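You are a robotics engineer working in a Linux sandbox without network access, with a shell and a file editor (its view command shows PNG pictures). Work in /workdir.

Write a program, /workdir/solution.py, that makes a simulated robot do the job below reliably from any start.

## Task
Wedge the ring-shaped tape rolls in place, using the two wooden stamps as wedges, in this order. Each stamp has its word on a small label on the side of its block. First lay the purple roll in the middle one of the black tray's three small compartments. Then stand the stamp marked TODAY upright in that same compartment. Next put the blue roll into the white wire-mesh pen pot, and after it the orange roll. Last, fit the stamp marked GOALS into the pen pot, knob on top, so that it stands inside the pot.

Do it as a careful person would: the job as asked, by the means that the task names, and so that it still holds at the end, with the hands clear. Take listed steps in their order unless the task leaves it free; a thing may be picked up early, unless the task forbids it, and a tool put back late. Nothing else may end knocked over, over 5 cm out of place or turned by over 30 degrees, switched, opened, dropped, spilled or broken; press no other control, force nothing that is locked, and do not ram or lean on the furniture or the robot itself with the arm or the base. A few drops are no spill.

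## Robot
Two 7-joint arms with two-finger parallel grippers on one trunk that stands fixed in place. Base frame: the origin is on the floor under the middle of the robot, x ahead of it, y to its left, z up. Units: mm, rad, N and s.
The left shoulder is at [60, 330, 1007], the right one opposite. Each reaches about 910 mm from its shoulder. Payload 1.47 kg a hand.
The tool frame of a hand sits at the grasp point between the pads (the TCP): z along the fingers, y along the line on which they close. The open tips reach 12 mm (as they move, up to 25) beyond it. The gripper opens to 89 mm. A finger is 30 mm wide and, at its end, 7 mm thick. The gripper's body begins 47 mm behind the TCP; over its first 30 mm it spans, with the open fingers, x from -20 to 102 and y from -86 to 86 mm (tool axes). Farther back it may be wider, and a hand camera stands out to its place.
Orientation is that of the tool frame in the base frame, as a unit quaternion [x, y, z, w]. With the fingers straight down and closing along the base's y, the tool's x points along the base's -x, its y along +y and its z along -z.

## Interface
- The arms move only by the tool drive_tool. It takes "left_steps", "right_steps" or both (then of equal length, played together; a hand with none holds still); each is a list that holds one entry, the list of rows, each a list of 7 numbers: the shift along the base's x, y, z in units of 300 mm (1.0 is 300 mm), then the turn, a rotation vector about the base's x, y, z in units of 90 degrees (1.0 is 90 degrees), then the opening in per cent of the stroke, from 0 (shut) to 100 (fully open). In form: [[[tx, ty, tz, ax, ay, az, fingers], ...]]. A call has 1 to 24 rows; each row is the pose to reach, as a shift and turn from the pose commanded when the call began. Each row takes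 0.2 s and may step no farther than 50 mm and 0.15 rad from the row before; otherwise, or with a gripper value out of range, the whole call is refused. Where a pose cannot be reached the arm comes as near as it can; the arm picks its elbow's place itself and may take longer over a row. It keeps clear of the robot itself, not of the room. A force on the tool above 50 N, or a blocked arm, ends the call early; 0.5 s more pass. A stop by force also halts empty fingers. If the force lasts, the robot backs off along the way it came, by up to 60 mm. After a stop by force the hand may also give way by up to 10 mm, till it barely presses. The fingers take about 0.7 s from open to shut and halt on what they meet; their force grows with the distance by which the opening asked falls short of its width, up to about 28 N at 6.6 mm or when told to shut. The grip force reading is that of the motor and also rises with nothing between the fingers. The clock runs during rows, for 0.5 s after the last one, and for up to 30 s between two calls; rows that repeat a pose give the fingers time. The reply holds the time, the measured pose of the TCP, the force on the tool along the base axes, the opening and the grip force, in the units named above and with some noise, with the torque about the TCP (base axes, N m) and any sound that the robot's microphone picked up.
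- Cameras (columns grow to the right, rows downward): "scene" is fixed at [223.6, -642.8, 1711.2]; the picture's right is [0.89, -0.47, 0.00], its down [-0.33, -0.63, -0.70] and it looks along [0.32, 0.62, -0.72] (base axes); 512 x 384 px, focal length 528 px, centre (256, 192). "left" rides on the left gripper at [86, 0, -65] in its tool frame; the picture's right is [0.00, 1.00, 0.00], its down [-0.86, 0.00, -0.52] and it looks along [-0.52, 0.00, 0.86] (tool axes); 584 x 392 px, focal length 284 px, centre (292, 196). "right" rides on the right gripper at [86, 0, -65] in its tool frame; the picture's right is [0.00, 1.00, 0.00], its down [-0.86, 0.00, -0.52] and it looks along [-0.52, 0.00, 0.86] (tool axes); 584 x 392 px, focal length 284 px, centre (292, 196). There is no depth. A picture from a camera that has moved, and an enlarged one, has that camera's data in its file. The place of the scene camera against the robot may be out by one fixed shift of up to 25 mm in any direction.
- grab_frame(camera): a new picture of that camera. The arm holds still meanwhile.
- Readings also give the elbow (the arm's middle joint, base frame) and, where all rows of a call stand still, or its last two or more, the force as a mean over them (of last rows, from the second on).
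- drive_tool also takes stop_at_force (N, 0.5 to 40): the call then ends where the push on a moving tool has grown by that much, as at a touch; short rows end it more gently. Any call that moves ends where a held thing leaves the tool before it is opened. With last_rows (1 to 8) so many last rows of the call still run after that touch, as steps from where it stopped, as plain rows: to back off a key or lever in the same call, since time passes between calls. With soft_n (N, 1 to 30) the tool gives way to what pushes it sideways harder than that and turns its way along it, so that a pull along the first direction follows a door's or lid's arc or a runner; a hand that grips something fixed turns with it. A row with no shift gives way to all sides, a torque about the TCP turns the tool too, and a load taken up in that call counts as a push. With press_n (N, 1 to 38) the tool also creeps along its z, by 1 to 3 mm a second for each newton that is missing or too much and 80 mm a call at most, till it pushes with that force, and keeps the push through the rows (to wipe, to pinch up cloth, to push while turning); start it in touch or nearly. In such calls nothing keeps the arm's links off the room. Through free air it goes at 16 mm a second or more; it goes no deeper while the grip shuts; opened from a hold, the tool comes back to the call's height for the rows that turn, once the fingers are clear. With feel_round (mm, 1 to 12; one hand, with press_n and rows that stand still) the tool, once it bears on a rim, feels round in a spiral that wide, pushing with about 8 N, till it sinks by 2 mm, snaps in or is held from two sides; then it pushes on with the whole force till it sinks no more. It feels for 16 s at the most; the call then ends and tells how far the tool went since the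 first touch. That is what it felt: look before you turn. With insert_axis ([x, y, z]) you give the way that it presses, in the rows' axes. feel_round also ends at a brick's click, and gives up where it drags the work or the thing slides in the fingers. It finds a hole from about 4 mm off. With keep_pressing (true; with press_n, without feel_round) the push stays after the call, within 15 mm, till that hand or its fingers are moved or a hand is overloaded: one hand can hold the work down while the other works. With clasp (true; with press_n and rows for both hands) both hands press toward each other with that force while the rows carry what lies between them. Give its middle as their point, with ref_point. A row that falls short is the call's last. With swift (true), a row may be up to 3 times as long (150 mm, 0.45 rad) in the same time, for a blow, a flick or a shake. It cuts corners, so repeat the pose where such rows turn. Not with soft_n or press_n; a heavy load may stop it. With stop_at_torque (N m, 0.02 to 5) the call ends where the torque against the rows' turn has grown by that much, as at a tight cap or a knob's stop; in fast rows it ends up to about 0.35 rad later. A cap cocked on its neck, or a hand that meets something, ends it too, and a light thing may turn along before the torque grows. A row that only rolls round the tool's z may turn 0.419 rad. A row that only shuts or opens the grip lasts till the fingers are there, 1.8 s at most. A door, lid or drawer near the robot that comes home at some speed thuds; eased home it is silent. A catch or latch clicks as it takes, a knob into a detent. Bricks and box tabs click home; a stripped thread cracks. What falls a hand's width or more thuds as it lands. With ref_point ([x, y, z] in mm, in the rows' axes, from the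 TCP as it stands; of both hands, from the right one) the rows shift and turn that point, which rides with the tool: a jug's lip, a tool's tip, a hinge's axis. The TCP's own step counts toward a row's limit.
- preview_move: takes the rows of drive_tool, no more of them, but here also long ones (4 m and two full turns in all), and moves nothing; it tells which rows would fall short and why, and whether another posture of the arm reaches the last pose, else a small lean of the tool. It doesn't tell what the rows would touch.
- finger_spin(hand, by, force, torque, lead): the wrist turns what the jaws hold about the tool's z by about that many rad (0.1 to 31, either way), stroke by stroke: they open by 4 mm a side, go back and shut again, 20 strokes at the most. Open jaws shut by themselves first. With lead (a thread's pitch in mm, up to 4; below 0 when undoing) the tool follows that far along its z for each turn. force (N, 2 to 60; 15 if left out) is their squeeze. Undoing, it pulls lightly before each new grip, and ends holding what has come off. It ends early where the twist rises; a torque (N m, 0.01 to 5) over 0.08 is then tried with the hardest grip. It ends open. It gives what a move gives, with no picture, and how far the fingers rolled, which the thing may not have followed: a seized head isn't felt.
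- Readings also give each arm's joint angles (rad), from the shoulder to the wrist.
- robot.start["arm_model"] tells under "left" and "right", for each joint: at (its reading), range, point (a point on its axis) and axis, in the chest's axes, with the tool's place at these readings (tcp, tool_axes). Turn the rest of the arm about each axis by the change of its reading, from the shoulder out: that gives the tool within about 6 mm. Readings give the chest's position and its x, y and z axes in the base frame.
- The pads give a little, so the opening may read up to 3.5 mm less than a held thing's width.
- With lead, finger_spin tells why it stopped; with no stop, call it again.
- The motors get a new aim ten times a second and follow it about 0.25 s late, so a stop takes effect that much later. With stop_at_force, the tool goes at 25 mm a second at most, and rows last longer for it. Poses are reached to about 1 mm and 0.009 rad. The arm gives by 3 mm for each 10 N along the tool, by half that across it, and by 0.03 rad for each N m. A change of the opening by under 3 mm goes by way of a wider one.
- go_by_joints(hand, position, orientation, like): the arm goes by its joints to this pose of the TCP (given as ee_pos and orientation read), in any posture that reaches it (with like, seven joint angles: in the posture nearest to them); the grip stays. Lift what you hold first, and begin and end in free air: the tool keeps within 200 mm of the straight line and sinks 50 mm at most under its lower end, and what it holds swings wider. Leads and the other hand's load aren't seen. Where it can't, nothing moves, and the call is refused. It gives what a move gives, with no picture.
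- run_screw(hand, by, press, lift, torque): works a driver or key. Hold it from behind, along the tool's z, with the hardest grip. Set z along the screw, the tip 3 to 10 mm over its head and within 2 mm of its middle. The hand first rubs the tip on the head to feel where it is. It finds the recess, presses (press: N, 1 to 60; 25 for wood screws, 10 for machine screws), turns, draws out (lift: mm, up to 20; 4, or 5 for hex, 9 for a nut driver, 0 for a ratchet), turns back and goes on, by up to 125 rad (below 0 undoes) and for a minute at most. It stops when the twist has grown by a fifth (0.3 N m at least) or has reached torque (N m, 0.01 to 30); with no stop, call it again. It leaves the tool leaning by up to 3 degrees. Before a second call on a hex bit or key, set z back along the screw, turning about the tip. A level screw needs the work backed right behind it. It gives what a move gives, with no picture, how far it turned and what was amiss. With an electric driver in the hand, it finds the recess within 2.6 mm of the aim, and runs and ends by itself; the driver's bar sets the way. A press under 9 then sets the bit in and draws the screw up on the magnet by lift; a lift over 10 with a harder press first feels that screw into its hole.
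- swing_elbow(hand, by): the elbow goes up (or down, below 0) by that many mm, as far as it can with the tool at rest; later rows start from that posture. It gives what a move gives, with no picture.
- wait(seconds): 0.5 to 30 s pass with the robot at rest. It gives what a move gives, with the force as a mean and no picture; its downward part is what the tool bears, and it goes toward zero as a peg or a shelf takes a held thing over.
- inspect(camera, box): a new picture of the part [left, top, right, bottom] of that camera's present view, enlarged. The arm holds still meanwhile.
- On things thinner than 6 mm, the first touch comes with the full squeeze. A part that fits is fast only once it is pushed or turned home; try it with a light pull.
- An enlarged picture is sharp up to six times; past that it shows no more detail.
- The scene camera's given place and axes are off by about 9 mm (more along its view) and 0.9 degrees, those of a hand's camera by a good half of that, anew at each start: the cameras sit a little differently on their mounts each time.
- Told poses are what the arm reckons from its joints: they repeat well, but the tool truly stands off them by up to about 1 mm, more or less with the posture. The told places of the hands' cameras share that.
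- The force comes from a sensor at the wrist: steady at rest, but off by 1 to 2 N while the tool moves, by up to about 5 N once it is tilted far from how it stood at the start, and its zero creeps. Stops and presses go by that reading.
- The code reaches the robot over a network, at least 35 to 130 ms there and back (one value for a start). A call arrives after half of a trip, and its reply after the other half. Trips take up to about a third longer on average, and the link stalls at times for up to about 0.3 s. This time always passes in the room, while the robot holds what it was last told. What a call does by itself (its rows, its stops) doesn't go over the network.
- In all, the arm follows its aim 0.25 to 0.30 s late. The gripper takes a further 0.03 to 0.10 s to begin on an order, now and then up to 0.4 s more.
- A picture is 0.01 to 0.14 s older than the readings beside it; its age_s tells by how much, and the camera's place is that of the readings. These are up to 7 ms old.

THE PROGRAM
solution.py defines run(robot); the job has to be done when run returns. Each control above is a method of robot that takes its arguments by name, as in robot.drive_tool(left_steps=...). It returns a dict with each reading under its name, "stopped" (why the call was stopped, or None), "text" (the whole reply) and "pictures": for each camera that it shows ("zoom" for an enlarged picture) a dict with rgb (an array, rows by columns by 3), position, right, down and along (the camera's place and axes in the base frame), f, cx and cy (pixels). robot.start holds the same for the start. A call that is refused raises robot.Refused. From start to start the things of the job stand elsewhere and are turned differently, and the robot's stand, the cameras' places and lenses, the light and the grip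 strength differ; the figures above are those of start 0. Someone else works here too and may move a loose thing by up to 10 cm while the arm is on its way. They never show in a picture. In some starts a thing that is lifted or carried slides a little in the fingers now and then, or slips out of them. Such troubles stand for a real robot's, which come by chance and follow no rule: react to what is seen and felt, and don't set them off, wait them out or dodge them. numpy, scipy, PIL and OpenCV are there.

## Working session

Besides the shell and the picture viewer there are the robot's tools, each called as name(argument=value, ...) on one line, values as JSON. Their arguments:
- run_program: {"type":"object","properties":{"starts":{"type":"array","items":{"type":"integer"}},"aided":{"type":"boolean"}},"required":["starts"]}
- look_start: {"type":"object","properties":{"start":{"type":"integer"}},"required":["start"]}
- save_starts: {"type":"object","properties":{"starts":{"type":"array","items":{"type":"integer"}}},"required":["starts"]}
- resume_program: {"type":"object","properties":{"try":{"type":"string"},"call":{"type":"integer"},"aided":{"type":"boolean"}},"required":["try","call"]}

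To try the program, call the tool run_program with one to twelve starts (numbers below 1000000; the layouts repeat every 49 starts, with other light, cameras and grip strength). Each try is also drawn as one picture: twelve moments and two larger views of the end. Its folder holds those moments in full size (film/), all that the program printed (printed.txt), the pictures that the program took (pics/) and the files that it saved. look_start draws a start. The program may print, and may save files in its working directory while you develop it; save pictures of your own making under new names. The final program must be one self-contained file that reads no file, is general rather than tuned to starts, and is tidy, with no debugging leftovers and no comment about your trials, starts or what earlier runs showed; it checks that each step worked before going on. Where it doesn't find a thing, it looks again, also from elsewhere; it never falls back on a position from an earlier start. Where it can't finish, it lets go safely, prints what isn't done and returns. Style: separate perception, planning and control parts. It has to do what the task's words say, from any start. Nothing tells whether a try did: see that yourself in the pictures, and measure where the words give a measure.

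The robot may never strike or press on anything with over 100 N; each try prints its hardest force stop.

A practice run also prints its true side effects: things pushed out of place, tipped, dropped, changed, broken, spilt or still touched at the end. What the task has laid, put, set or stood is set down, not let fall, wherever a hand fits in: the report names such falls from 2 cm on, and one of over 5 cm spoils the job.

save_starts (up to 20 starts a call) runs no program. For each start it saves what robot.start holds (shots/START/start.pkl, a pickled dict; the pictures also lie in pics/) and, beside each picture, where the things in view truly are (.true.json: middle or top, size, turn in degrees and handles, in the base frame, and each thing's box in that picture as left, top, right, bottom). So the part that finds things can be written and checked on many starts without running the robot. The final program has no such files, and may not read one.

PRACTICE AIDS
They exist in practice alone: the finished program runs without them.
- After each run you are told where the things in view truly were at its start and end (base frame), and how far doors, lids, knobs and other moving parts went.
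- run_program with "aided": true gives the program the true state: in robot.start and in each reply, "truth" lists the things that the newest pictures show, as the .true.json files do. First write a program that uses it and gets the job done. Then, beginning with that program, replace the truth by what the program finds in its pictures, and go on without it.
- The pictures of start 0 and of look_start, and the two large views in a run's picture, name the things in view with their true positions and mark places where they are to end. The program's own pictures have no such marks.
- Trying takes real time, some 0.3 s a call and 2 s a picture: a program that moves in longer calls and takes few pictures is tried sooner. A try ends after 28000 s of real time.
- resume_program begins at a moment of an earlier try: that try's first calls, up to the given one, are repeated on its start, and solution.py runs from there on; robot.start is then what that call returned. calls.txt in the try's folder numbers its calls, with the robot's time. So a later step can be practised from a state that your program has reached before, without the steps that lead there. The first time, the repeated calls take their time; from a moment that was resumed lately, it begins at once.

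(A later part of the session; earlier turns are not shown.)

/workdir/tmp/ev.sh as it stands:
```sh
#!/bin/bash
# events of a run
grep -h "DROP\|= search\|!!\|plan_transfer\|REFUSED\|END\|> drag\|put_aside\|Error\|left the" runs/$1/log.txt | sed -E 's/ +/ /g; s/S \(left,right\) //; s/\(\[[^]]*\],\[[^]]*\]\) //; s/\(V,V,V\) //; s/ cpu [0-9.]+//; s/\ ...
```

run_program(starts=[49,57,58,59,60,61,62,63,64,65,66,67], aided=true)

```text
start 49: the program ran to its end; ended at 400 s after 185 calls; force stops 0; side effects: none; picture: runs/024_start49/film.png
truly, at the start (base frame, mm): washi tape roll middle [784.0, -200.0, 760.0], turned -68.0 degrees; tray top [758.0, -1.0, 754.0], turned 91.0 degrees; rubber stamp middle [564.0, -249.0, 789.0], turned 15.0 degrees; washi tape roll middle [571.0, 329.0, 757.0], turned 115.0 degrees; pen pot middle [880.0, 134.0, 799.0], turned -111.0 degrees; washi tape roll middle [656.0, 401.0, 755.0], turned 49.0 degrees; rubber stamp middle [717.0, -323.0, 789.0], turned -90.0 degrees; pen pot top [880.0, 134.0, 754.0], turned -111.0 degrees
truly, at the end (base frame, mm): washi tape roll middle [758.0, -25.0, 764.0], turned 35.0 degrees; tray top [759.0, -3.0, 754.0], turned 91.0 degrees; rubber stamp middle [759.0, 11.0, 793.0], turned 2.0 degrees; washi tape roll middle [880.0, 132.0, 761.0], turned 151.0 degrees; pen pot middle [880.0, 134.0, 799.0], turned -111.0 degrees; washi tape roll middle [875.0, 129.0, 774.0], turned -25.0 degrees; rubber stamp middle [881.0, 134.0, 818.0], turned -105.0 degrees; pen pot top [880.0, 134.0, 754.0], turned -111.0 degrees
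truly, parts that move: pink sticker book cover turns from 0 (shut) to 180 (open) degrees: -0 at the start, -0 to -0 on the way, -0 at the end; white memo book cover turns from 0 (shut) to 180 (open) degrees: -0 at the start, -0 to -0 on the way, -0 at the end; yellow notebook cover turns from 0 (shut) to 180 (open) degrees: 0 at the start, 0 to 0 on the way, 0 at the end; grey notebook cover turns from 0 (shut) to 180 (open) degrees: -0 at the start, -0 to -0 on the way, -0 at the end; zip pull turns from 0 (shut) to 25 (open) degrees: -5.5 at the start, -5.5 to -5.5 on the way, -5.5 at the end; key ring turns from 0 (shut) to 120 (open) degrees: -3.4 at the start, -3.4 to -3.3 on the way, -3.3 at the end; lobster clasp turns from 0 (shut) to 110 (open) degrees: -2.1 at the start, -2.1 to -2.1 on the way, -2.1 at the end; jump ring turns from 0 (shut) to 110 (open) degrees: 6.8 at the start, 6.8 to 6.8 on the way, 6.8 at the end

start 57: the program ran to its end; ended at 259 s after 131 calls; force stops 0; side effects: none; picture: runs/024_start57/film.png
truly, at the start (base frame, mm): washi tape roll middle [551.0, -225.0, 760.0], turned 157.0 degrees; tray top [712.0, -31.0, 754.0], turned 86.0 degrees; rubber stamp middle [582.0, -384.0, 789.0], turned -5.0 degrees; washi tape roll middle [470.0, 204.0, 757.0], turned -65.0 degrees; pen pot middle [517.0, 360.0, 799.0], turned 32.0 degrees; washi tape roll middle [397.0, 504.0, 755.0], turned -43.0 degrees; rubber stamp middle [452.0, -529.0, 789.0], turned 116.0 degrees; pen pot top [517.0, 360.0, 754.0], turned 32.0 degrees; drawer tray middle [639.0, -26.0, 767.0], turned 86.0 degrees; eraser middle [705.0, 300.0, 756.0], turned -102.0 degrees; index card middle [648.0, 410.0, 750.0], its own corners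 [[611.0, 462.0, 750.0], [611.0, 357.0, 750.0], [685.0, 357.0, 750.0], [685.0, 462.0, 750.0]], 100% lying open
truly, at the end (base frame, mm): washi tape roll middle [710.0, -53.0, 764.0], turned -116.0 degrees; tray top [711.0, -31.0, 754.0], turned 86.0 degrees; rubber stamp middle [712.0, -17.0, 793.0], turned -5.0 degrees; washi tape roll middle [517.0, 360.0, 761.0], turned -70.0 degrees; pen pot middle [516.0, 359.0, 799.0], turned 31.0 degrees; washi tape roll middle [517.0, 361.0, 774.0], turned -43.0 degrees; rubber stamp middle [515.0, 360.0, 818.0], turned -121.0 degrees; pen pot top [516.0, 359.0, 754.0], turned 31.0 degrees
truly, parts that move: pink sticker book cover turns from 0 (shut) to 180 (open) degrees: -0 at the start, -0 to -0 on the way, -0 at the end; key ring turns from 0 (shut) to 120 (open) degrees: -3.5 at the start, -3.5 to -3.5 on the way, -3.5 at the end; zip pull turns from 0 (shut) to 25 (open) degrees: -5.5 at the start, -5.5 to -5.5 on the way, -5.5 at the end; lobster clasp turns from 0 (shut) to 110 (open) degrees: -1.4 at the start, -1.4 to -1.4 on the way, -1.4 at the end; white memo book cover turns from 0 (shut) to 180 (open) degrees: -0 at the start, -0 to -0 on the way, -0 at the end; black sticker album cover turns from 0 (shut) to 180 (open) degrees: -0 at the start, -0 to -0 on the way, -0 at the end; yellow notebook cover turns from 0 (shut) to 180 (open) degrees: 0 at the start, 0 to 0 on the way, 0 at the end; grey notebook cover turns from 0 (shut) to 180 (open) degrees: -0 at the start, -0 to -0 on the way, -0 at the end

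start 58: the program ran to its end; ended at 281 s after 140 calls; force stops 0; side effects: none; picture: runs/024_start58/film.png
truly, at the start (base frame, mm): washi tape roll middle [638.0, -316.0, 760.0], turned -79.0 degrees; tray top [567.0, -91.0, 754.0], turned -83.0 degrees; rubber stamp middle [404.0, -144.0, 789.0], turned 3.0 degrees; washi tape roll middle [493.0, 292.0, 757.0], turned -82.0 degrees; pen pot middle [462.0, 162.0, 799.0], turned 7.0 degrees; washi tape roll middle [420.0, 319.0, 755.0], turned -81.0 degrees; rubber stamp middle [424.0, -353.0, 789.0], turned -85.0 degrees; pen pot top [462.0, 162.0, 754.0], turned 7.0 degrees; drawer tray middle [639.0, -82.0, 767.0], turned -83.0 degrees
truly, at the end (base frame, mm): washi tape roll middle [560.0, -69.0, 764.0], turned -84.0 degrees; tray top [567.0, -92.0, 754.0], turned -83.0 degrees; rubber stamp middle [568.0, -105.0, 793.0], turned 8.0 degrees; washi tape roll middle [460.0, 163.0, 761.0], turned -89.0 degrees; pen pot middle [461.0, 162.0, 799.0], turned 7.0 degrees; washi tape roll middle [461.0, 162.0, 774.0], turned -79.0 degrees; rubber stamp middle [461.0, 163.0, 818.0], turned -60.0 degrees; pen pot top [461.0, 162.0, 754.0], turned 7.0 degrees
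truly, parts that move: pink sticker book cover turns from 0 (shut) to 180 (open) degrees: -0 at the start, -0 to -0 on the way, -0 at the end; yellow notebook cover turns from 0 (shut) to 180 (open) degrees: 0 at the start, 0 to 0 on the way, 0 at the end; zip pull turns from 0 (shut) to 25 (open) degrees: -5.5 at the start, -5.5 to -5.5 on the way, -5.5 at the end; key ring turns from 0 (shut) to 120 (open) degrees: -3.5 at the start, -3.5 to -3.5 on the way, -3.5 at the end; black sticker album cover turns from 0 (shut) to 180 (open) degrees: -0 at the start, -0 to -0 on the way, -0 at the end; white memo book cover turns from 0 (shut) to 180 (open) degrees: -0 at the start, -0 to -0 on the way, -0 at the end

start 59: the program ran to its end; ended at 341 s after 168 calls; force stops 0; side effects: none; picture: runs/024_start59/film.png
truly, at the start (base frame, mm): washi tape roll middle [743.0, -247.0, 760.0], turned -7.0 degrees; tray top [815.0, 46.0, 754.0], turned 153.0 degrees; rubber stamp middle [494.0, -364.0, 789.0], turned 10.0 degrees; washi tape roll middle [537.0, 146.0, 757.0], turned -53.0 degrees; pen pot middle [700.0, 276.0, 799.0], turned 170.0 degrees; washi tape roll middle [547.0, 316.0, 755.0], turned -73.0 degrees; rubber stamp middle [644.0, -597.0, 789.0], turned 7.0 degrees; pen pot top [700.0, 276.0, 754.0], turned 170.0 degrees
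truly, at the end (base frame, mm): washi tape roll middle [836.0, 36.0, 764.0], turned 55.0 degrees; tray top [815.0, 45.0, 754.0], turned 153.0 degrees; rubber stamp middle [803.0, 51.0, 793.0], turned 64.0 degrees; washi tape roll middle [699.0, 277.0, 761.0], turned -55.0 degrees; pen pot middle [699.0, 277.0, 799.0], turned 169.0 degrees; washi tape roll middle [699.0, 277.0, 774.0], turned -68.0 degrees; rubber stamp middle [699.0, 277.0, 818.0], turned 45.0 degrees; pen pot top [699.0, 277.0, 754.0], turned 169.0 degrees
truly, parts that move: pink sticker book cover turns from 0 (shut) to 180 (open) degrees: -0 at the start, -0 to -0 on the way, -0 at the end; white memo book cover turns from 0 (shut) to 180 (open) degrees: -0 at the start, -0 to -0 on the way, -0 at the end; yellow notebook cover turns from 0 (shut) to 180 (open) degrees: 0 at the start, 0 to 0 on the way, 0 at the end; grey notebook cover turns from 0 (shut) to 180 (open) degrees: -0 at the start, -0 to -0 on the way, -0 at the end

start 60: the program ran to its end; ended at 364 s after 159 calls; force stops 0; side effects: none; picture: runs/024_start60/film.png
truly, at the start (base frame, mm): washi tape roll middle [667.0, -345.0, 760.0], turned 130.0 degrees; tray top [582.0, -150.0, 754.0], turned -35.0 degrees; rubber stamp middle [672.0, -488.0, 789.0], turned -8.0 degrees; washi tape roll middle [492.0, 227.0, 757.0], turned -92.0 degrees; pen pot middle [913.0, 101.0, 799.0], turned 177.0 degrees; washi tape roll middle [487.0, 473.0, 755.0], turned -134.0 degrees; rubber stamp middle [497.0, -516.0, 789.0], turned -80.0 degrees; pen pot top [913.0, 101.0, 754.0], turned 177.0 degrees
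truly, at the end (base frame, mm): washi tape roll middle [602.0, -163.0, 764.0], turned 157.0 degrees; tray top [582.0, -149.0, 754.0], turned -35.0 degrees; rubber stamp middle [572.0, -143.0, 793.0], turned 55.0 degrees; washi tape roll middle [912.0, 104.0, 761.0], turned -171.0 degrees; pen pot middle [913.0, 102.0, 799.0], turned 177.0 degrees; washi tape roll middle [910.0, 103.0, 774.0], turned -86.0 degrees; rubber stamp middle [913.0, 101.0, 818.0], turned -91.0 degrees
truly, parts that move: yellow notebook cover turns from 0 (shut) to 180 (open) degrees: 0 at the start, 0 to 0 on the way, 0 at the end; grey notebook cover turns from 0 (shut) to 180 (open) degrees: -0 at the start, -0 to -0 on the way, -0 at the end; black sticker album cover turns from 0 (shut) to 180 (open) degrees: -0 at the start, -0 to -0 on the way, -0 at the end; white memo book cover turns from 0 (shut) to 180 (open) degrees: -0 at the start, -0 to -0 on the way, -0 at the end; pink sticker book cover turns from 0 (shut) to 180 (open) degrees: -0 at the start, -0 to -0 on the way, -0 at the end; black journal cover turns from 0 (shut) to 180 (open) degrees: 1 at the start, 1 to 1 on the way, 1 at the end

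start 61: the program ran to its end; ended at 322 s after 149 calls; force stops 0; side effects: none; picture: runs/024_start61/film.png
truly, at the start (base frame, mm): washi tape roll middle [657.0, -286.0, 760.0], turned 2.0 degrees; tray top [726.0, 40.0, 754.0], turned 160.0 degrees; rubber stamp middle [417.0, -139.0, 789.0], turned -138.0 degrees; washi tape roll middle [476.0, 253.0, 757.0], turned -165.0 degrees; pen pot middle [512.0, 426.0, 799.0], turned -44.0 degrees; washi tape roll middle [387.0, 357.0, 755.0], turned 42.0 degrees; rubber stamp middle [390.0, -590.0, 789.0], turned 169.0 degrees
truly, at the end (base frame, mm): washi tape roll middle [704.0, 49.0, 764.0], turned 75.0 degrees; tray top [726.0, 40.0, 754.0], turned 160.0 degrees; rubber stamp middle [738.0, 37.0, 793.0], turned -110.0 degrees; washi tape roll middle [511.0, 427.0, 761.0], turned -177.0 degrees; pen pot middle [512.0, 426.0, 799.0], turned -44.0 degrees; washi tape roll middle [511.0, 427.0, 774.0], turned 47.0 degrees; rubber stamp middle [512.0, 425.0, 818.0], turned -180.0 degrees; pen pot top [512.0, 426.0, 754.0], turned -44.0 degrees
truly, parts that move: pink sticker book cover turns from 0 (shut) to 180 (open) degrees: -0 at the start, -0 to -0 on the way, -0 at the end; yellow notebook cover turns from 0 (shut) to 180 (open) degrees: 0 at the start, 0 to 0 on the way, 0 at the end; key ring turns from 0 (shut) to 120 (open) degrees: -3.5 at the start, -3.5 to -3.5 on the way, -3.5 at the end; zip pull turns from 0 (shut) to 25 (open) degrees: -5.5 at the start, -5.5 to -5.5 on the way, -5.5 at the end; lobster clasp turns from 0 (shut) to 110 (open) degrees: -1.4 at the start, -1.4 to -1.4 on the way, -1.4 at the end; white memo book cover turns from 0 (shut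) to 180 (open) degrees: -0 at the start, -0 to -0 on the way, -0 at the end; black sticker album cover turns from 0 (shut) to 180 (open) degrees: -0 at the start, -0 to -0 on the way, -0 at the end; grey notebook cover turns from 0 (shut) to 180 (open) degrees: -0 at the start, -0 to -0 on the way, -0 at the end

start 62: the program ran to its end; ended at 255 s after 134 calls; force stops 0; side effects: none; picture: runs/024_start62/film.png
truly, at the start (base frame, mm): washi tape roll middle [660.0, -234.0, 760.0], turned -97.0 degrees; tray top [710.0, 6.0, 754.0], turned -102.0 degrees; rubber stamp middle [555.0, -440.0, 789.0], turned -77.0 degrees; washi tape roll middle [482.0, 141.0, 757.0], turned 24.0 degrees; pen pot middle [544.0, 319.0, 799.0], turned 21.0 degrees; washi tape roll middle [537.0, 467.0, 755.0], turned 83.0 degrees; rubber stamp middle [480.0, -411.0, 789.0], turned -63.0 degrees; pen pot top [544.0, 319.0, 754.0], turned 21.0 degrees
truly, at the end (base frame, mm): washi tape roll middle [713.0, 29.0, 764.0], turned -46.0 degrees; tray top [710.0, 6.0, 754.0], turned -102.0 degrees; rubber stamp middle [706.0, -6.0, 793.0], turned -13.0 degrees; washi tape roll middle [544.0, 318.0, 761.0], turned 19.0 degrees; pen pot middle [544.0, 318.0, 799.0], turned 21.0 degrees; washi tape roll middle [544.0, 318.0, 774.0], turned 77.0 degrees; rubber stamp middle [544.0, 319.0, 818.0], turned 46.0 degrees; pen pot top [544.0, 318.0, 754.0], turned 21.0 degrees
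truly, parts that move: pink sticker book cover turns from 0 (shut) to 180 (open) degrees: -0 at the start, -0 to -0 on the way, -0 at the end; key ring turns from 0 (shut) to 120 (open) degrees: -3.5 at the start, -3.5 to -3.5 on the way, -3.5 at the end; zip pull turns from 0 (shut) to 25 (open) degrees: -5.5 at the start, -5.5 to -5.5 on the way, -5.5 at the end; white memo book cover turns from 0 (shut) to 180 (open) degrees: -0 at the start, -0 to -0 on the way, -0 at the end; black sticker album cover turns from 0 (shut) to 180 (open) degrees: -0 at the start, -0 to -0 on the way, -0 at the end; yellow notebook cover turns from 0 (shut) to 180 (open) degrees: 0 at the start, 0 to 0 on the way, 0 at the end; grey notebook cover turns from 0 (shut) to 180 (open) degrees: -0 at the start, -0 to -0 on the way, -0 at the end

start 63: the program ran to its end; ended at 246 s after 130 calls; force stops 0; side effects: none; picture: runs/024_start63/film.png
truly, at the start (base frame, mm): washi tape roll middle [717.0, -266.0, 760.0], turned -7.0 degrees; tray top [735.0, 18.0, 754.0], turned -169.0 degrees; rubber stamp middle [651.0, -376.0, 789.0], turned -127.0 degrees; washi tape roll middle [557.0, 258.0, 757.0], turned 36.0 degrees; pen pot middle [691.0, 202.0, 799.0], turned 18.0 degrees; washi tape roll middle [472.0, 431.0, 755.0], turned -173.0 degrees; rubber stamp middle [631.0, -481.0, 789.0], turned 53.0 degrees; pen pot top [691.0, 202.0, 754.0], turned 18.0 degrees
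truly, at the end (base frame, mm): washi tape roll middle [712.0, 15.0, 764.0], turned 34.0 degrees; tray top [735.0, 18.0, 754.0], turned -169.0 degrees; rubber stamp middle [748.0, 20.0, 793.0], turned -79.0 degrees; washi tape roll middle [690.0, 201.0, 761.0], turned 40.0 degrees; pen pot middle [690.0, 202.0, 799.0], turned 17.0 degrees; washi tape roll middle [690.0, 200.0, 774.0], turned -178.0 degrees; rubber stamp middle [692.0, 202.0, 818.0], turned 165.0 degrees; pen pot top [690.0, 202.0, 754.0], turned 17.0 degrees
truly, parts that move: pink sticker book cover turns from 0 (shut) to 180 (open) degrees: -0 at the start, -0 to -0 on the way, -0 at the end; key ring turns from 0 (shut) to 120 (open) degrees: -3.5 at the start, -3.5 to -3.5 on the way, -3.5 at the end; zip pull turns from 0 (shut) to 25 (open) degrees: -5.5 at the start, -5.5 to -5.5 on the way, -5.5 at the end; white memo book cover turns from 0 (shut) to 180 (open) degrees: -0 at the start, -0 to -0 on the way, -0 at the end; yellow notebook cover turns from 0 (shut) to 180 (open) degrees: 0 at the start, 0 to 0 on the way, 0 at the end; grey notebook cover turns from 0 (shut) to 180 (open) degrees: -0 at the start, -0 to -0 on the way, -0 at the end

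start 64: the program ran to its end; ended at 245 s after 128 calls; force stops 0; side effects: none; picture: runs/024_start64/film.png
truly, at the start (base frame, mm): washi tape roll middle [664.0, -428.0, 760.0], turned 174.0 degrees; tray top [558.0, -77.0, 754.0], turned 178.0 degrees; rubber stamp middle [727.0, -348.0, 789.0], turned -174.0 degrees; washi tape roll middle [595.0, 190.0, 757.0], turned -126.0 degrees; pen pot middle [605.0, 75.0, 799.0], turned 53.0 degrees; washi tape roll middle [576.0, 368.0, 755.0], turned -40.0 degrees; rubber stamp middle [504.0, -601.0, 789.0], turned -5.0 degrees; pen pot top [605.0, 75.0, 754.0], turned 53.0 degrees; drawer tray middle [556.0, -150.0, 767.0], turned 178.0 degrees
truly, at the end (base frame, mm): washi tape roll middle [578.0, -77.0, 764.0], turned 157.0 degrees; tray top [558.0, -78.0, 754.0], turned 178.0 degrees; rubber stamp middle [542.0, -79.0, 793.0], turned -88.0 degrees; washi tape roll middle [604.0, 75.0, 761.0], turned -124.0 degrees; pen pot middle [604.0, 74.0, 799.0], turned 53.0 degrees; washi tape roll middle [605.0, 76.0, 774.0], turned -46.0 degrees; rubber stamp middle [605.0, 74.0, 818.0], turned 16.0 degrees; pen pot top [604.0, 74.0, 754.0], turned 53.0 degrees
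truly, parts that move: zip pull turns from 0 (shut) to 25 (open) degrees: -5.5 at the start, -5.5 to -5.5 on the way, -5.5 at the end; yellow notebook cover turns from 0 (shut) to 180 (open) degrees: 0 at the start, 0 to 0 on the way, 0 at the end; grey notebook cover turns from 0 (shut) to 180 (open) degrees: -0 at the start, -0 to -0 on the way, -0 at the end; key ring turns from 0 (shut) to 120 (open) degrees: -3.5 at the start, -3.5 to -3.5 on the way, -3.5 at the end; black sticker album cover turns from 0 (shut) to 180 (open) degrees: -0 at the start, -0 to -0 on the way, -0 at the end; white memo book cover turns from 0 (shut) to 180 (open) degrees: -0 at the start, -0 to -0 on the way, -0 at the end; pink sticker book cover turns from 0 (shut) to 180 (open) degrees: -0 at the start, -0 to -0 on the way, -0 at the end

start 65: the program ran to its end; ended at 300 s after 155 calls; force stops 0; side effects: none; picture: runs/024_start65/film.png
truly, at the start (base frame, mm): washi tape roll middle [662.0, -296.0, 760.0], turned 87.0 degrees; tray top [780.0, -54.0, 754.0], turned 55.0 degrees; rubber stamp middle [728.0, -367.0, 789.0], turned 154.0 degrees; washi tape roll middle [576.0, 255.0, 757.0], turned -152.0 degrees; pen pot middle [715.0, 274.0, 799.0], turned -29.0 degrees; washi tape roll middle [603.0, 503.0, 755.0], turned -158.0 degrees; rubber stamp middle [523.0, -423.0, 789.0], turned -64.0 degrees; pen pot top [715.0, 274.0, 754.0], turned -29.0 degrees
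truly, at the end (base frame, mm): washi tape roll middle [768.0, -74.0, 764.0], turned 129.0 degrees; tray top [781.0, -54.0, 754.0], turned 55.0 degrees; rubber stamp middle [789.0, -44.0, 793.0], turned 144.0 degrees; washi tape roll middle [715.0, 274.0, 761.0], turned -172.0 degrees; pen pot middle [715.0, 274.0, 799.0], turned -29.0 degrees; washi tape roll middle [715.0, 275.0, 774.0], turned -163.0 degrees; rubber stamp middle [716.0, 273.0, 818.0], turned -45.0 degrees; pen pot top [715.0, 274.0, 754.0], turned -29.0 degrees
truly, parts that move: pink sticker book cover turns from 0 (shut) to 180 (open) degrees: -0 at the start, -0 to -0 on the way, -0 at the end; white memo book cover turns from 0 (shut) to 180 (open) degrees: -0 at the start, -0 to -0 on the way, -0 at the end; yellow notebook cover turns from 0 (shut) to 180 (open) degrees: 0 at the start, 0 to 0 on the way, 0 at the end; grey notebook cover turns from 0 (shut) to 180 (open) degrees: -0 at the start, -0 to -0 on the way, -0 at the end

start 66: the program ran to its end; ended at 335 s after 158 calls; force stops 0; side effects: none; picture: runs/024_start66/film.png
truly, at the start (base frame, mm): washi tape roll middle [680.0, -227.0, 760.0], turned -24.0 degrees; tray top [557.0, -30.0, 754.0], turned -90.0 degrees; rubber stamp middle [563.0, -492.0, 789.0], turned -7.0 degrees; washi tape roll middle [572.0, 203.0, 757.0], turned -117.0 degrees; pen pot middle [825.0, 138.0, 799.0], turned -171.0 degrees; washi tape roll middle [490.0, 434.0, 755.0], turned 25.0 degrees; rubber stamp middle [440.0, -568.0, 789.0], turned -5.0 degrees; pen pot top [825.0, 138.0, 754.0], turned -171.0 degrees; drawer tray middle [630.0, -30.0, 767.0], turned -90.0 degrees
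truly, at the end (base frame, mm): washi tape roll middle [555.0, -7.0, 764.0], turned -24.0 degrees; tray top [556.0, -30.0, 754.0], turned -90.0 degrees; rubber stamp middle [556.0, -43.0, 793.0], turned 0.0 degrees; washi tape roll middle [824.0, 137.0, 761.0], turned -166.0 degrees; pen pot middle [825.0, 137.0, 799.0], turned -171.0 degrees; washi tape roll middle [824.0, 136.0, 774.0], turned 57.0 degrees; rubber stamp middle [825.0, 138.0, 818.0], turned 0.0 degrees; pen pot top [825.0, 137.0, 754.0], turned -171.0 degrees
truly, parts that move: pink sticker book cover turns from 0 (shut) to 180 (open) degrees: -0 at the start, -0 to -0 on the way, -0 at the end; key ring turns from 0 (shut) to 120 (open) degrees: -3.5 at the start, -3.5 to -3.5 on the way, -3.5 at the end; zip pull turns from 0 (shut) to 25 (open) degrees: -5.5 at the start, -5.5 to -5.5 on the way, -5.5 at the end; white memo book cover turns from 0 (shut) to 180 (open) degrees: -0 at the start, -0 to -0 on the way, -0 at the end; yellow notebook cover turns from 0 (shut) to 180 (open) degrees: 0 at the start, 0 to 0 on the way, 0 at the end; grey notebook cover turns from 0 (shut) to 180 (open) degrees: -0 at the start, -0 to -0 on the way, -0 at the end

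start 67: the program ran to its end; ended at 674 s after 302 calls; force stops 0; side effects: none; picture: runs/024_start67/film.png
truly, at the start (base frame, mm): washi tape roll middle [557.0, -247.0, 760.0], turned 141.0 degrees; tray top [507.0, -30.0, 754.0], turned -90.0 degrees; rubber stamp middle [397.0, -249.0, 789.0], turned 62.0 degrees; washi tape roll middle [525.0, 309.0, 757.0], turned -178.0 degrees; pen pot middle [623.0, 257.0, 799.0], turned -82.0 degrees; washi tape roll middle [401.0, 342.0, 755.0], turned -42.0 degrees; rubber stamp middle [419.0, -431.0, 789.0], turned -117.0 degrees; pen pot top [623.0, 257.0, 754.0], turned -82.0 degrees; drawer tray middle [580.0, -30.0, 767.0], turned -90.0 degrees
truly, at the end (base frame, mm): washi tape roll middle [505.0, -54.0, 764.0], turned 159.0 degrees; tray top [506.0, -31.0, 754.0], turned -90.0 degrees; rubber stamp middle [505.0, -18.0, 793.0], turned 0.0 degrees; washi tape roll middle [623.0, 257.0, 761.0], turned 169.0 degrees; pen pot middle [624.0, 257.0, 799.0], turned -82.0 degrees; washi tape roll middle [622.0, 257.0, 774.0], turned -38.0 degrees; rubber stamp middle [623.0, 257.0, 818.0], turned -165.0 degrees; pen pot top [624.0, 257.0, 754.0], turned -82.0 degrees
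truly, parts that move: pink sticker book cover turns from 0 (shut) to 180 (open) degrees: -0 at the start, -0 to -0 on the way, -0 at the end; yellow notebook cover turns from 0 (shut) to 180 (open) degrees: 0 at the start, 0 to 0 on the way, 0 at the end; key ring turns from 0 (shut) to 120 (open) degrees: -3.5 at the start, -3.5 to -3.4 on the way, -3.4 at the end; zip pull turns from 0 (shut) to 25 (open) degrees: -5.5 at the start, -5.5 to -5.4 on the way, -5.4 at the end; lobster clasp turns from 0 (shut) to 110 (open) degrees: -1.4 at the start, -1.4 to -1.4 on the way, -1.4 at the end; grey notebook cover turns from 0 (shut) to 180 (open) degrees: -0 at the start, -0 to -0 on the way, -0 at the end; white memo book cover turns from 0 (shut) to 180 (open) degrees: -0 at the start, -0 to -0 on the way, -0 at the end; black sticker album cover turns from 0 (shut) to 180 (open) degrees: -0 at the start, -0 to -0 on the way, -0 at the end
```

```bash
cd /workdir && ls && cat mk.sh && wc -l dev/*.py && tmp/ev.sh 024_start67 200 | head -150
```

```text
__pycache__
dev
mk.sh
pics
runs
shots
solution.py
start0
tmp
#!/bin/bash
cd /workdir; cat dev/p[0-9]*.py > solution.py; [ "$1" = d ] && sed "s/^DROPS = 0.0/DROPS = ${2:-0.0}/" dev/z_debug.py >> solution.py; python3 -m py_compile solution.py && wc -l solution.py
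    41 dev/data.py
   127 dev/p0_head.py
   102 dev/p1_view.py
   247 dev/p2_shapes.py
   162 dev/p3_fit.py
   469 dev/p4_find.py
   560 dev/p5_plan.py
   530 dev/p6_control.py
    38 dev/x1.py
    47 dev/x2.py
    32 dev/x3.py
    29 dev/x4.py
    11 dev/x5.py
    17 dev/x6.py
   142 dev/xlib.py
   122 dev/z_debug.py
  2676 total
 41.4 c28 = plan_transfer purple RollInCell -> T(4.1 right w42+15 [557.3 -247.2 779.2 y-30 l-0 r-0] RollInCell)
 80.0 c36 . drive r 23 [553.0 -202.8 838.0 y-10 l0 r0] w 0.0 F [0.2, 0.6, 0.3] q -0.3 0.4 0.6 2.1 -0.3 0.8 0.6 STOP stopped in row 8 (right hand): the held thing left the tool; the commanded pose is n
 80.0 c36 !! Trouble the purple thing slipped out
 90.3 c42 = search purple -> ((0.78,purple[553.9 -240.0 749.4 y-105.9 t0.0]),(0.78,purple[554.0 -240.2 749.4 y0.0 t0.0])) ERR [-0.1 -0. -0.6]
 90.3 c42 = plan_transfer purple RollInCell -> T(4.0 right w42+15 [553.9 -240.0 779.2 y44 l0 r0] RollInCell)
 127.0 c62 = plan_transfer TODAY StampInCell -> T(0.9 left w31+15 [395.8 -249.1 815.9 y3 l-0 r0] StampInCell) 
 171.3 c84 = plan_transfer blue RollInPot -> T(3.8 left w42+15 [525.1 308.8 777.7 y30 l-0 r0] RollInPot)
 196.0 c99 = plan_transfer orange RollInPot -> T(4.1 left w42+15 [401.3 342.1 775.7 y0 l0 r0] RollInPot)
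 218.0 c114 = plan_transfer GOALS StampInPot -> T(5.9 right w31+15 [417.7 -428.7 815.3 y-72 l28 r0] StampInPot)
 247.3 c125 > put_aside right
 270.0 c134 = plan_transfer GOALS StampInPot -> T(5.6 right w31+15 [669.1 -243.0 820.1 y60 l28 r0] StampInPot)
 299.5 c146 > put_aside right
 306.3 c148 !! Trouble the GOALS thing slipped out
 315.5 c154 = search GOALS -> ((0.31,stamp[700.1 -292.6 791.5 y176 l-59 r7]),(0.13,stamp[737.6 -291.7 749.4 y174.3 t0.0]),(0.11,stamp[704.7 -271.1 749.4 y58.8 t0.0]),..5) ERR [ 1.6 -7.8 6.5] yaw -80.3
 324.6 c158 = search GOALS (V,V) -> ((0.16,stamp[727.1 -233.9 762.1 y151.7 t86.7]),(0.13,stamp[695.3 -295.3 802.0 y-24 l-1 r-48]),(0.12,stamp[821.5 -228.2 827.5 y-10 l19 r-23]),..4) ERR [-23.4 16.8 -0
 336.7 c164 = search GOALS -> ((0.14,stamp[604.1 272.8 828.6 y-86 l17 r-23])) ERR [114.6 280.3 1.4] yaw 87.4
 381.7 c192 = search GOALS (V,V,V,..12) ((180.00,-820.00),(1080.00,760.00)) -> ((0.24,stamp[924.6 395.1 768.4 y-16.5 t90.6]),(0.22,stamp[920.9 315.1 776.2 y176.5 t100.6]),(0.19,stamp[711.0 -245.1 802.
 398.6 c194 = search GOALS (V) -> ((0.07,stamp[902.2 330.4 824.2 y-91 l-59 r2])) ERR [397.1 381.9 11.2] yaw 85.0 
 400.6 c196 = search GOALS (V) -> ((0.08,stamp[908.7 348.7 848.7 y105 l46 r7])) ERR [399.4 394.6 28.8] yaw -68.2
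 426.6 c215 = search GOALS (V,V,V,..8) ((180.00,-820.00),(1080.00,760.00)) -> ((0.48,stamp[695.9 -268.7 768.0 y66.1 t95.6]),(0.20,stamp[888.5 373.0 788.1 y113 l-55 r48]),(0.07,stamp[346.9 -369.2 749.4
 441.4 c219 = search GOALS (V,V) -> ((0.41,stamp[696.3 -268.2 774.1 y-116.6 t95.4]),(0.17,stamp[770.2 -248.6 874.5 y-12 l-24 r-35]),(0.16,stamp[718.8 -237.2 792.1 y81 l-61 r-23]),..5) ERR [-0.5 0.4 5.
 456.5 c223 = search GOALS (V) -> ((0.07,stamp[897.7 342.9 840.9 y84 l37 r15])) ERR [403.1 383.2 17.6] yaw -85.6 
 456.5 c223 = plan_transfer GOALS StampInPot -> T(20.0 right w16+15 [693.0 -300.1 800.1 y-115 l-15 r5] OnDesk)
 520.4 c240 . drive r 9 f [521.2 184.4 807.0 y59 l7 r6] w 0.0 F [1.2, 0.1, -0.6] q 0.6 0.9 0.4 1.3 -0.5 0.9 0.1 STOP stopped in row 9 (right hand): the held thing left the tool; the commanded pose is 
 520.4 c240 !! Trouble the GOALS thing slipped out
 540.2 c248 = search GOALS -> ((0.72,stamp[522.5 154.0 765.2 y-124.8 t89.7]),(0.15,stamp[529.5 168.1 822.3 y24 l-20 r3]),(0.13,stamp[441.4 187.4 840.6 y177.2 t50.8]),..5) ERR [-0.5 0.2 0.4] yaw 0.2
 540.2 c248 = plan_transfer GOALS StampInPot -> T(12.0 right w31+15 [466.5 192.5 781.3 y-35 l45 r-1] OnDesk)
 603.5 c273 = plan_transfer GOALS StampInPot -> T(2.2 left w31+15 [409.2 81.2 815.9 y15 l-0 r0] StampInPot)
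 673.8 c302 END [] 
```

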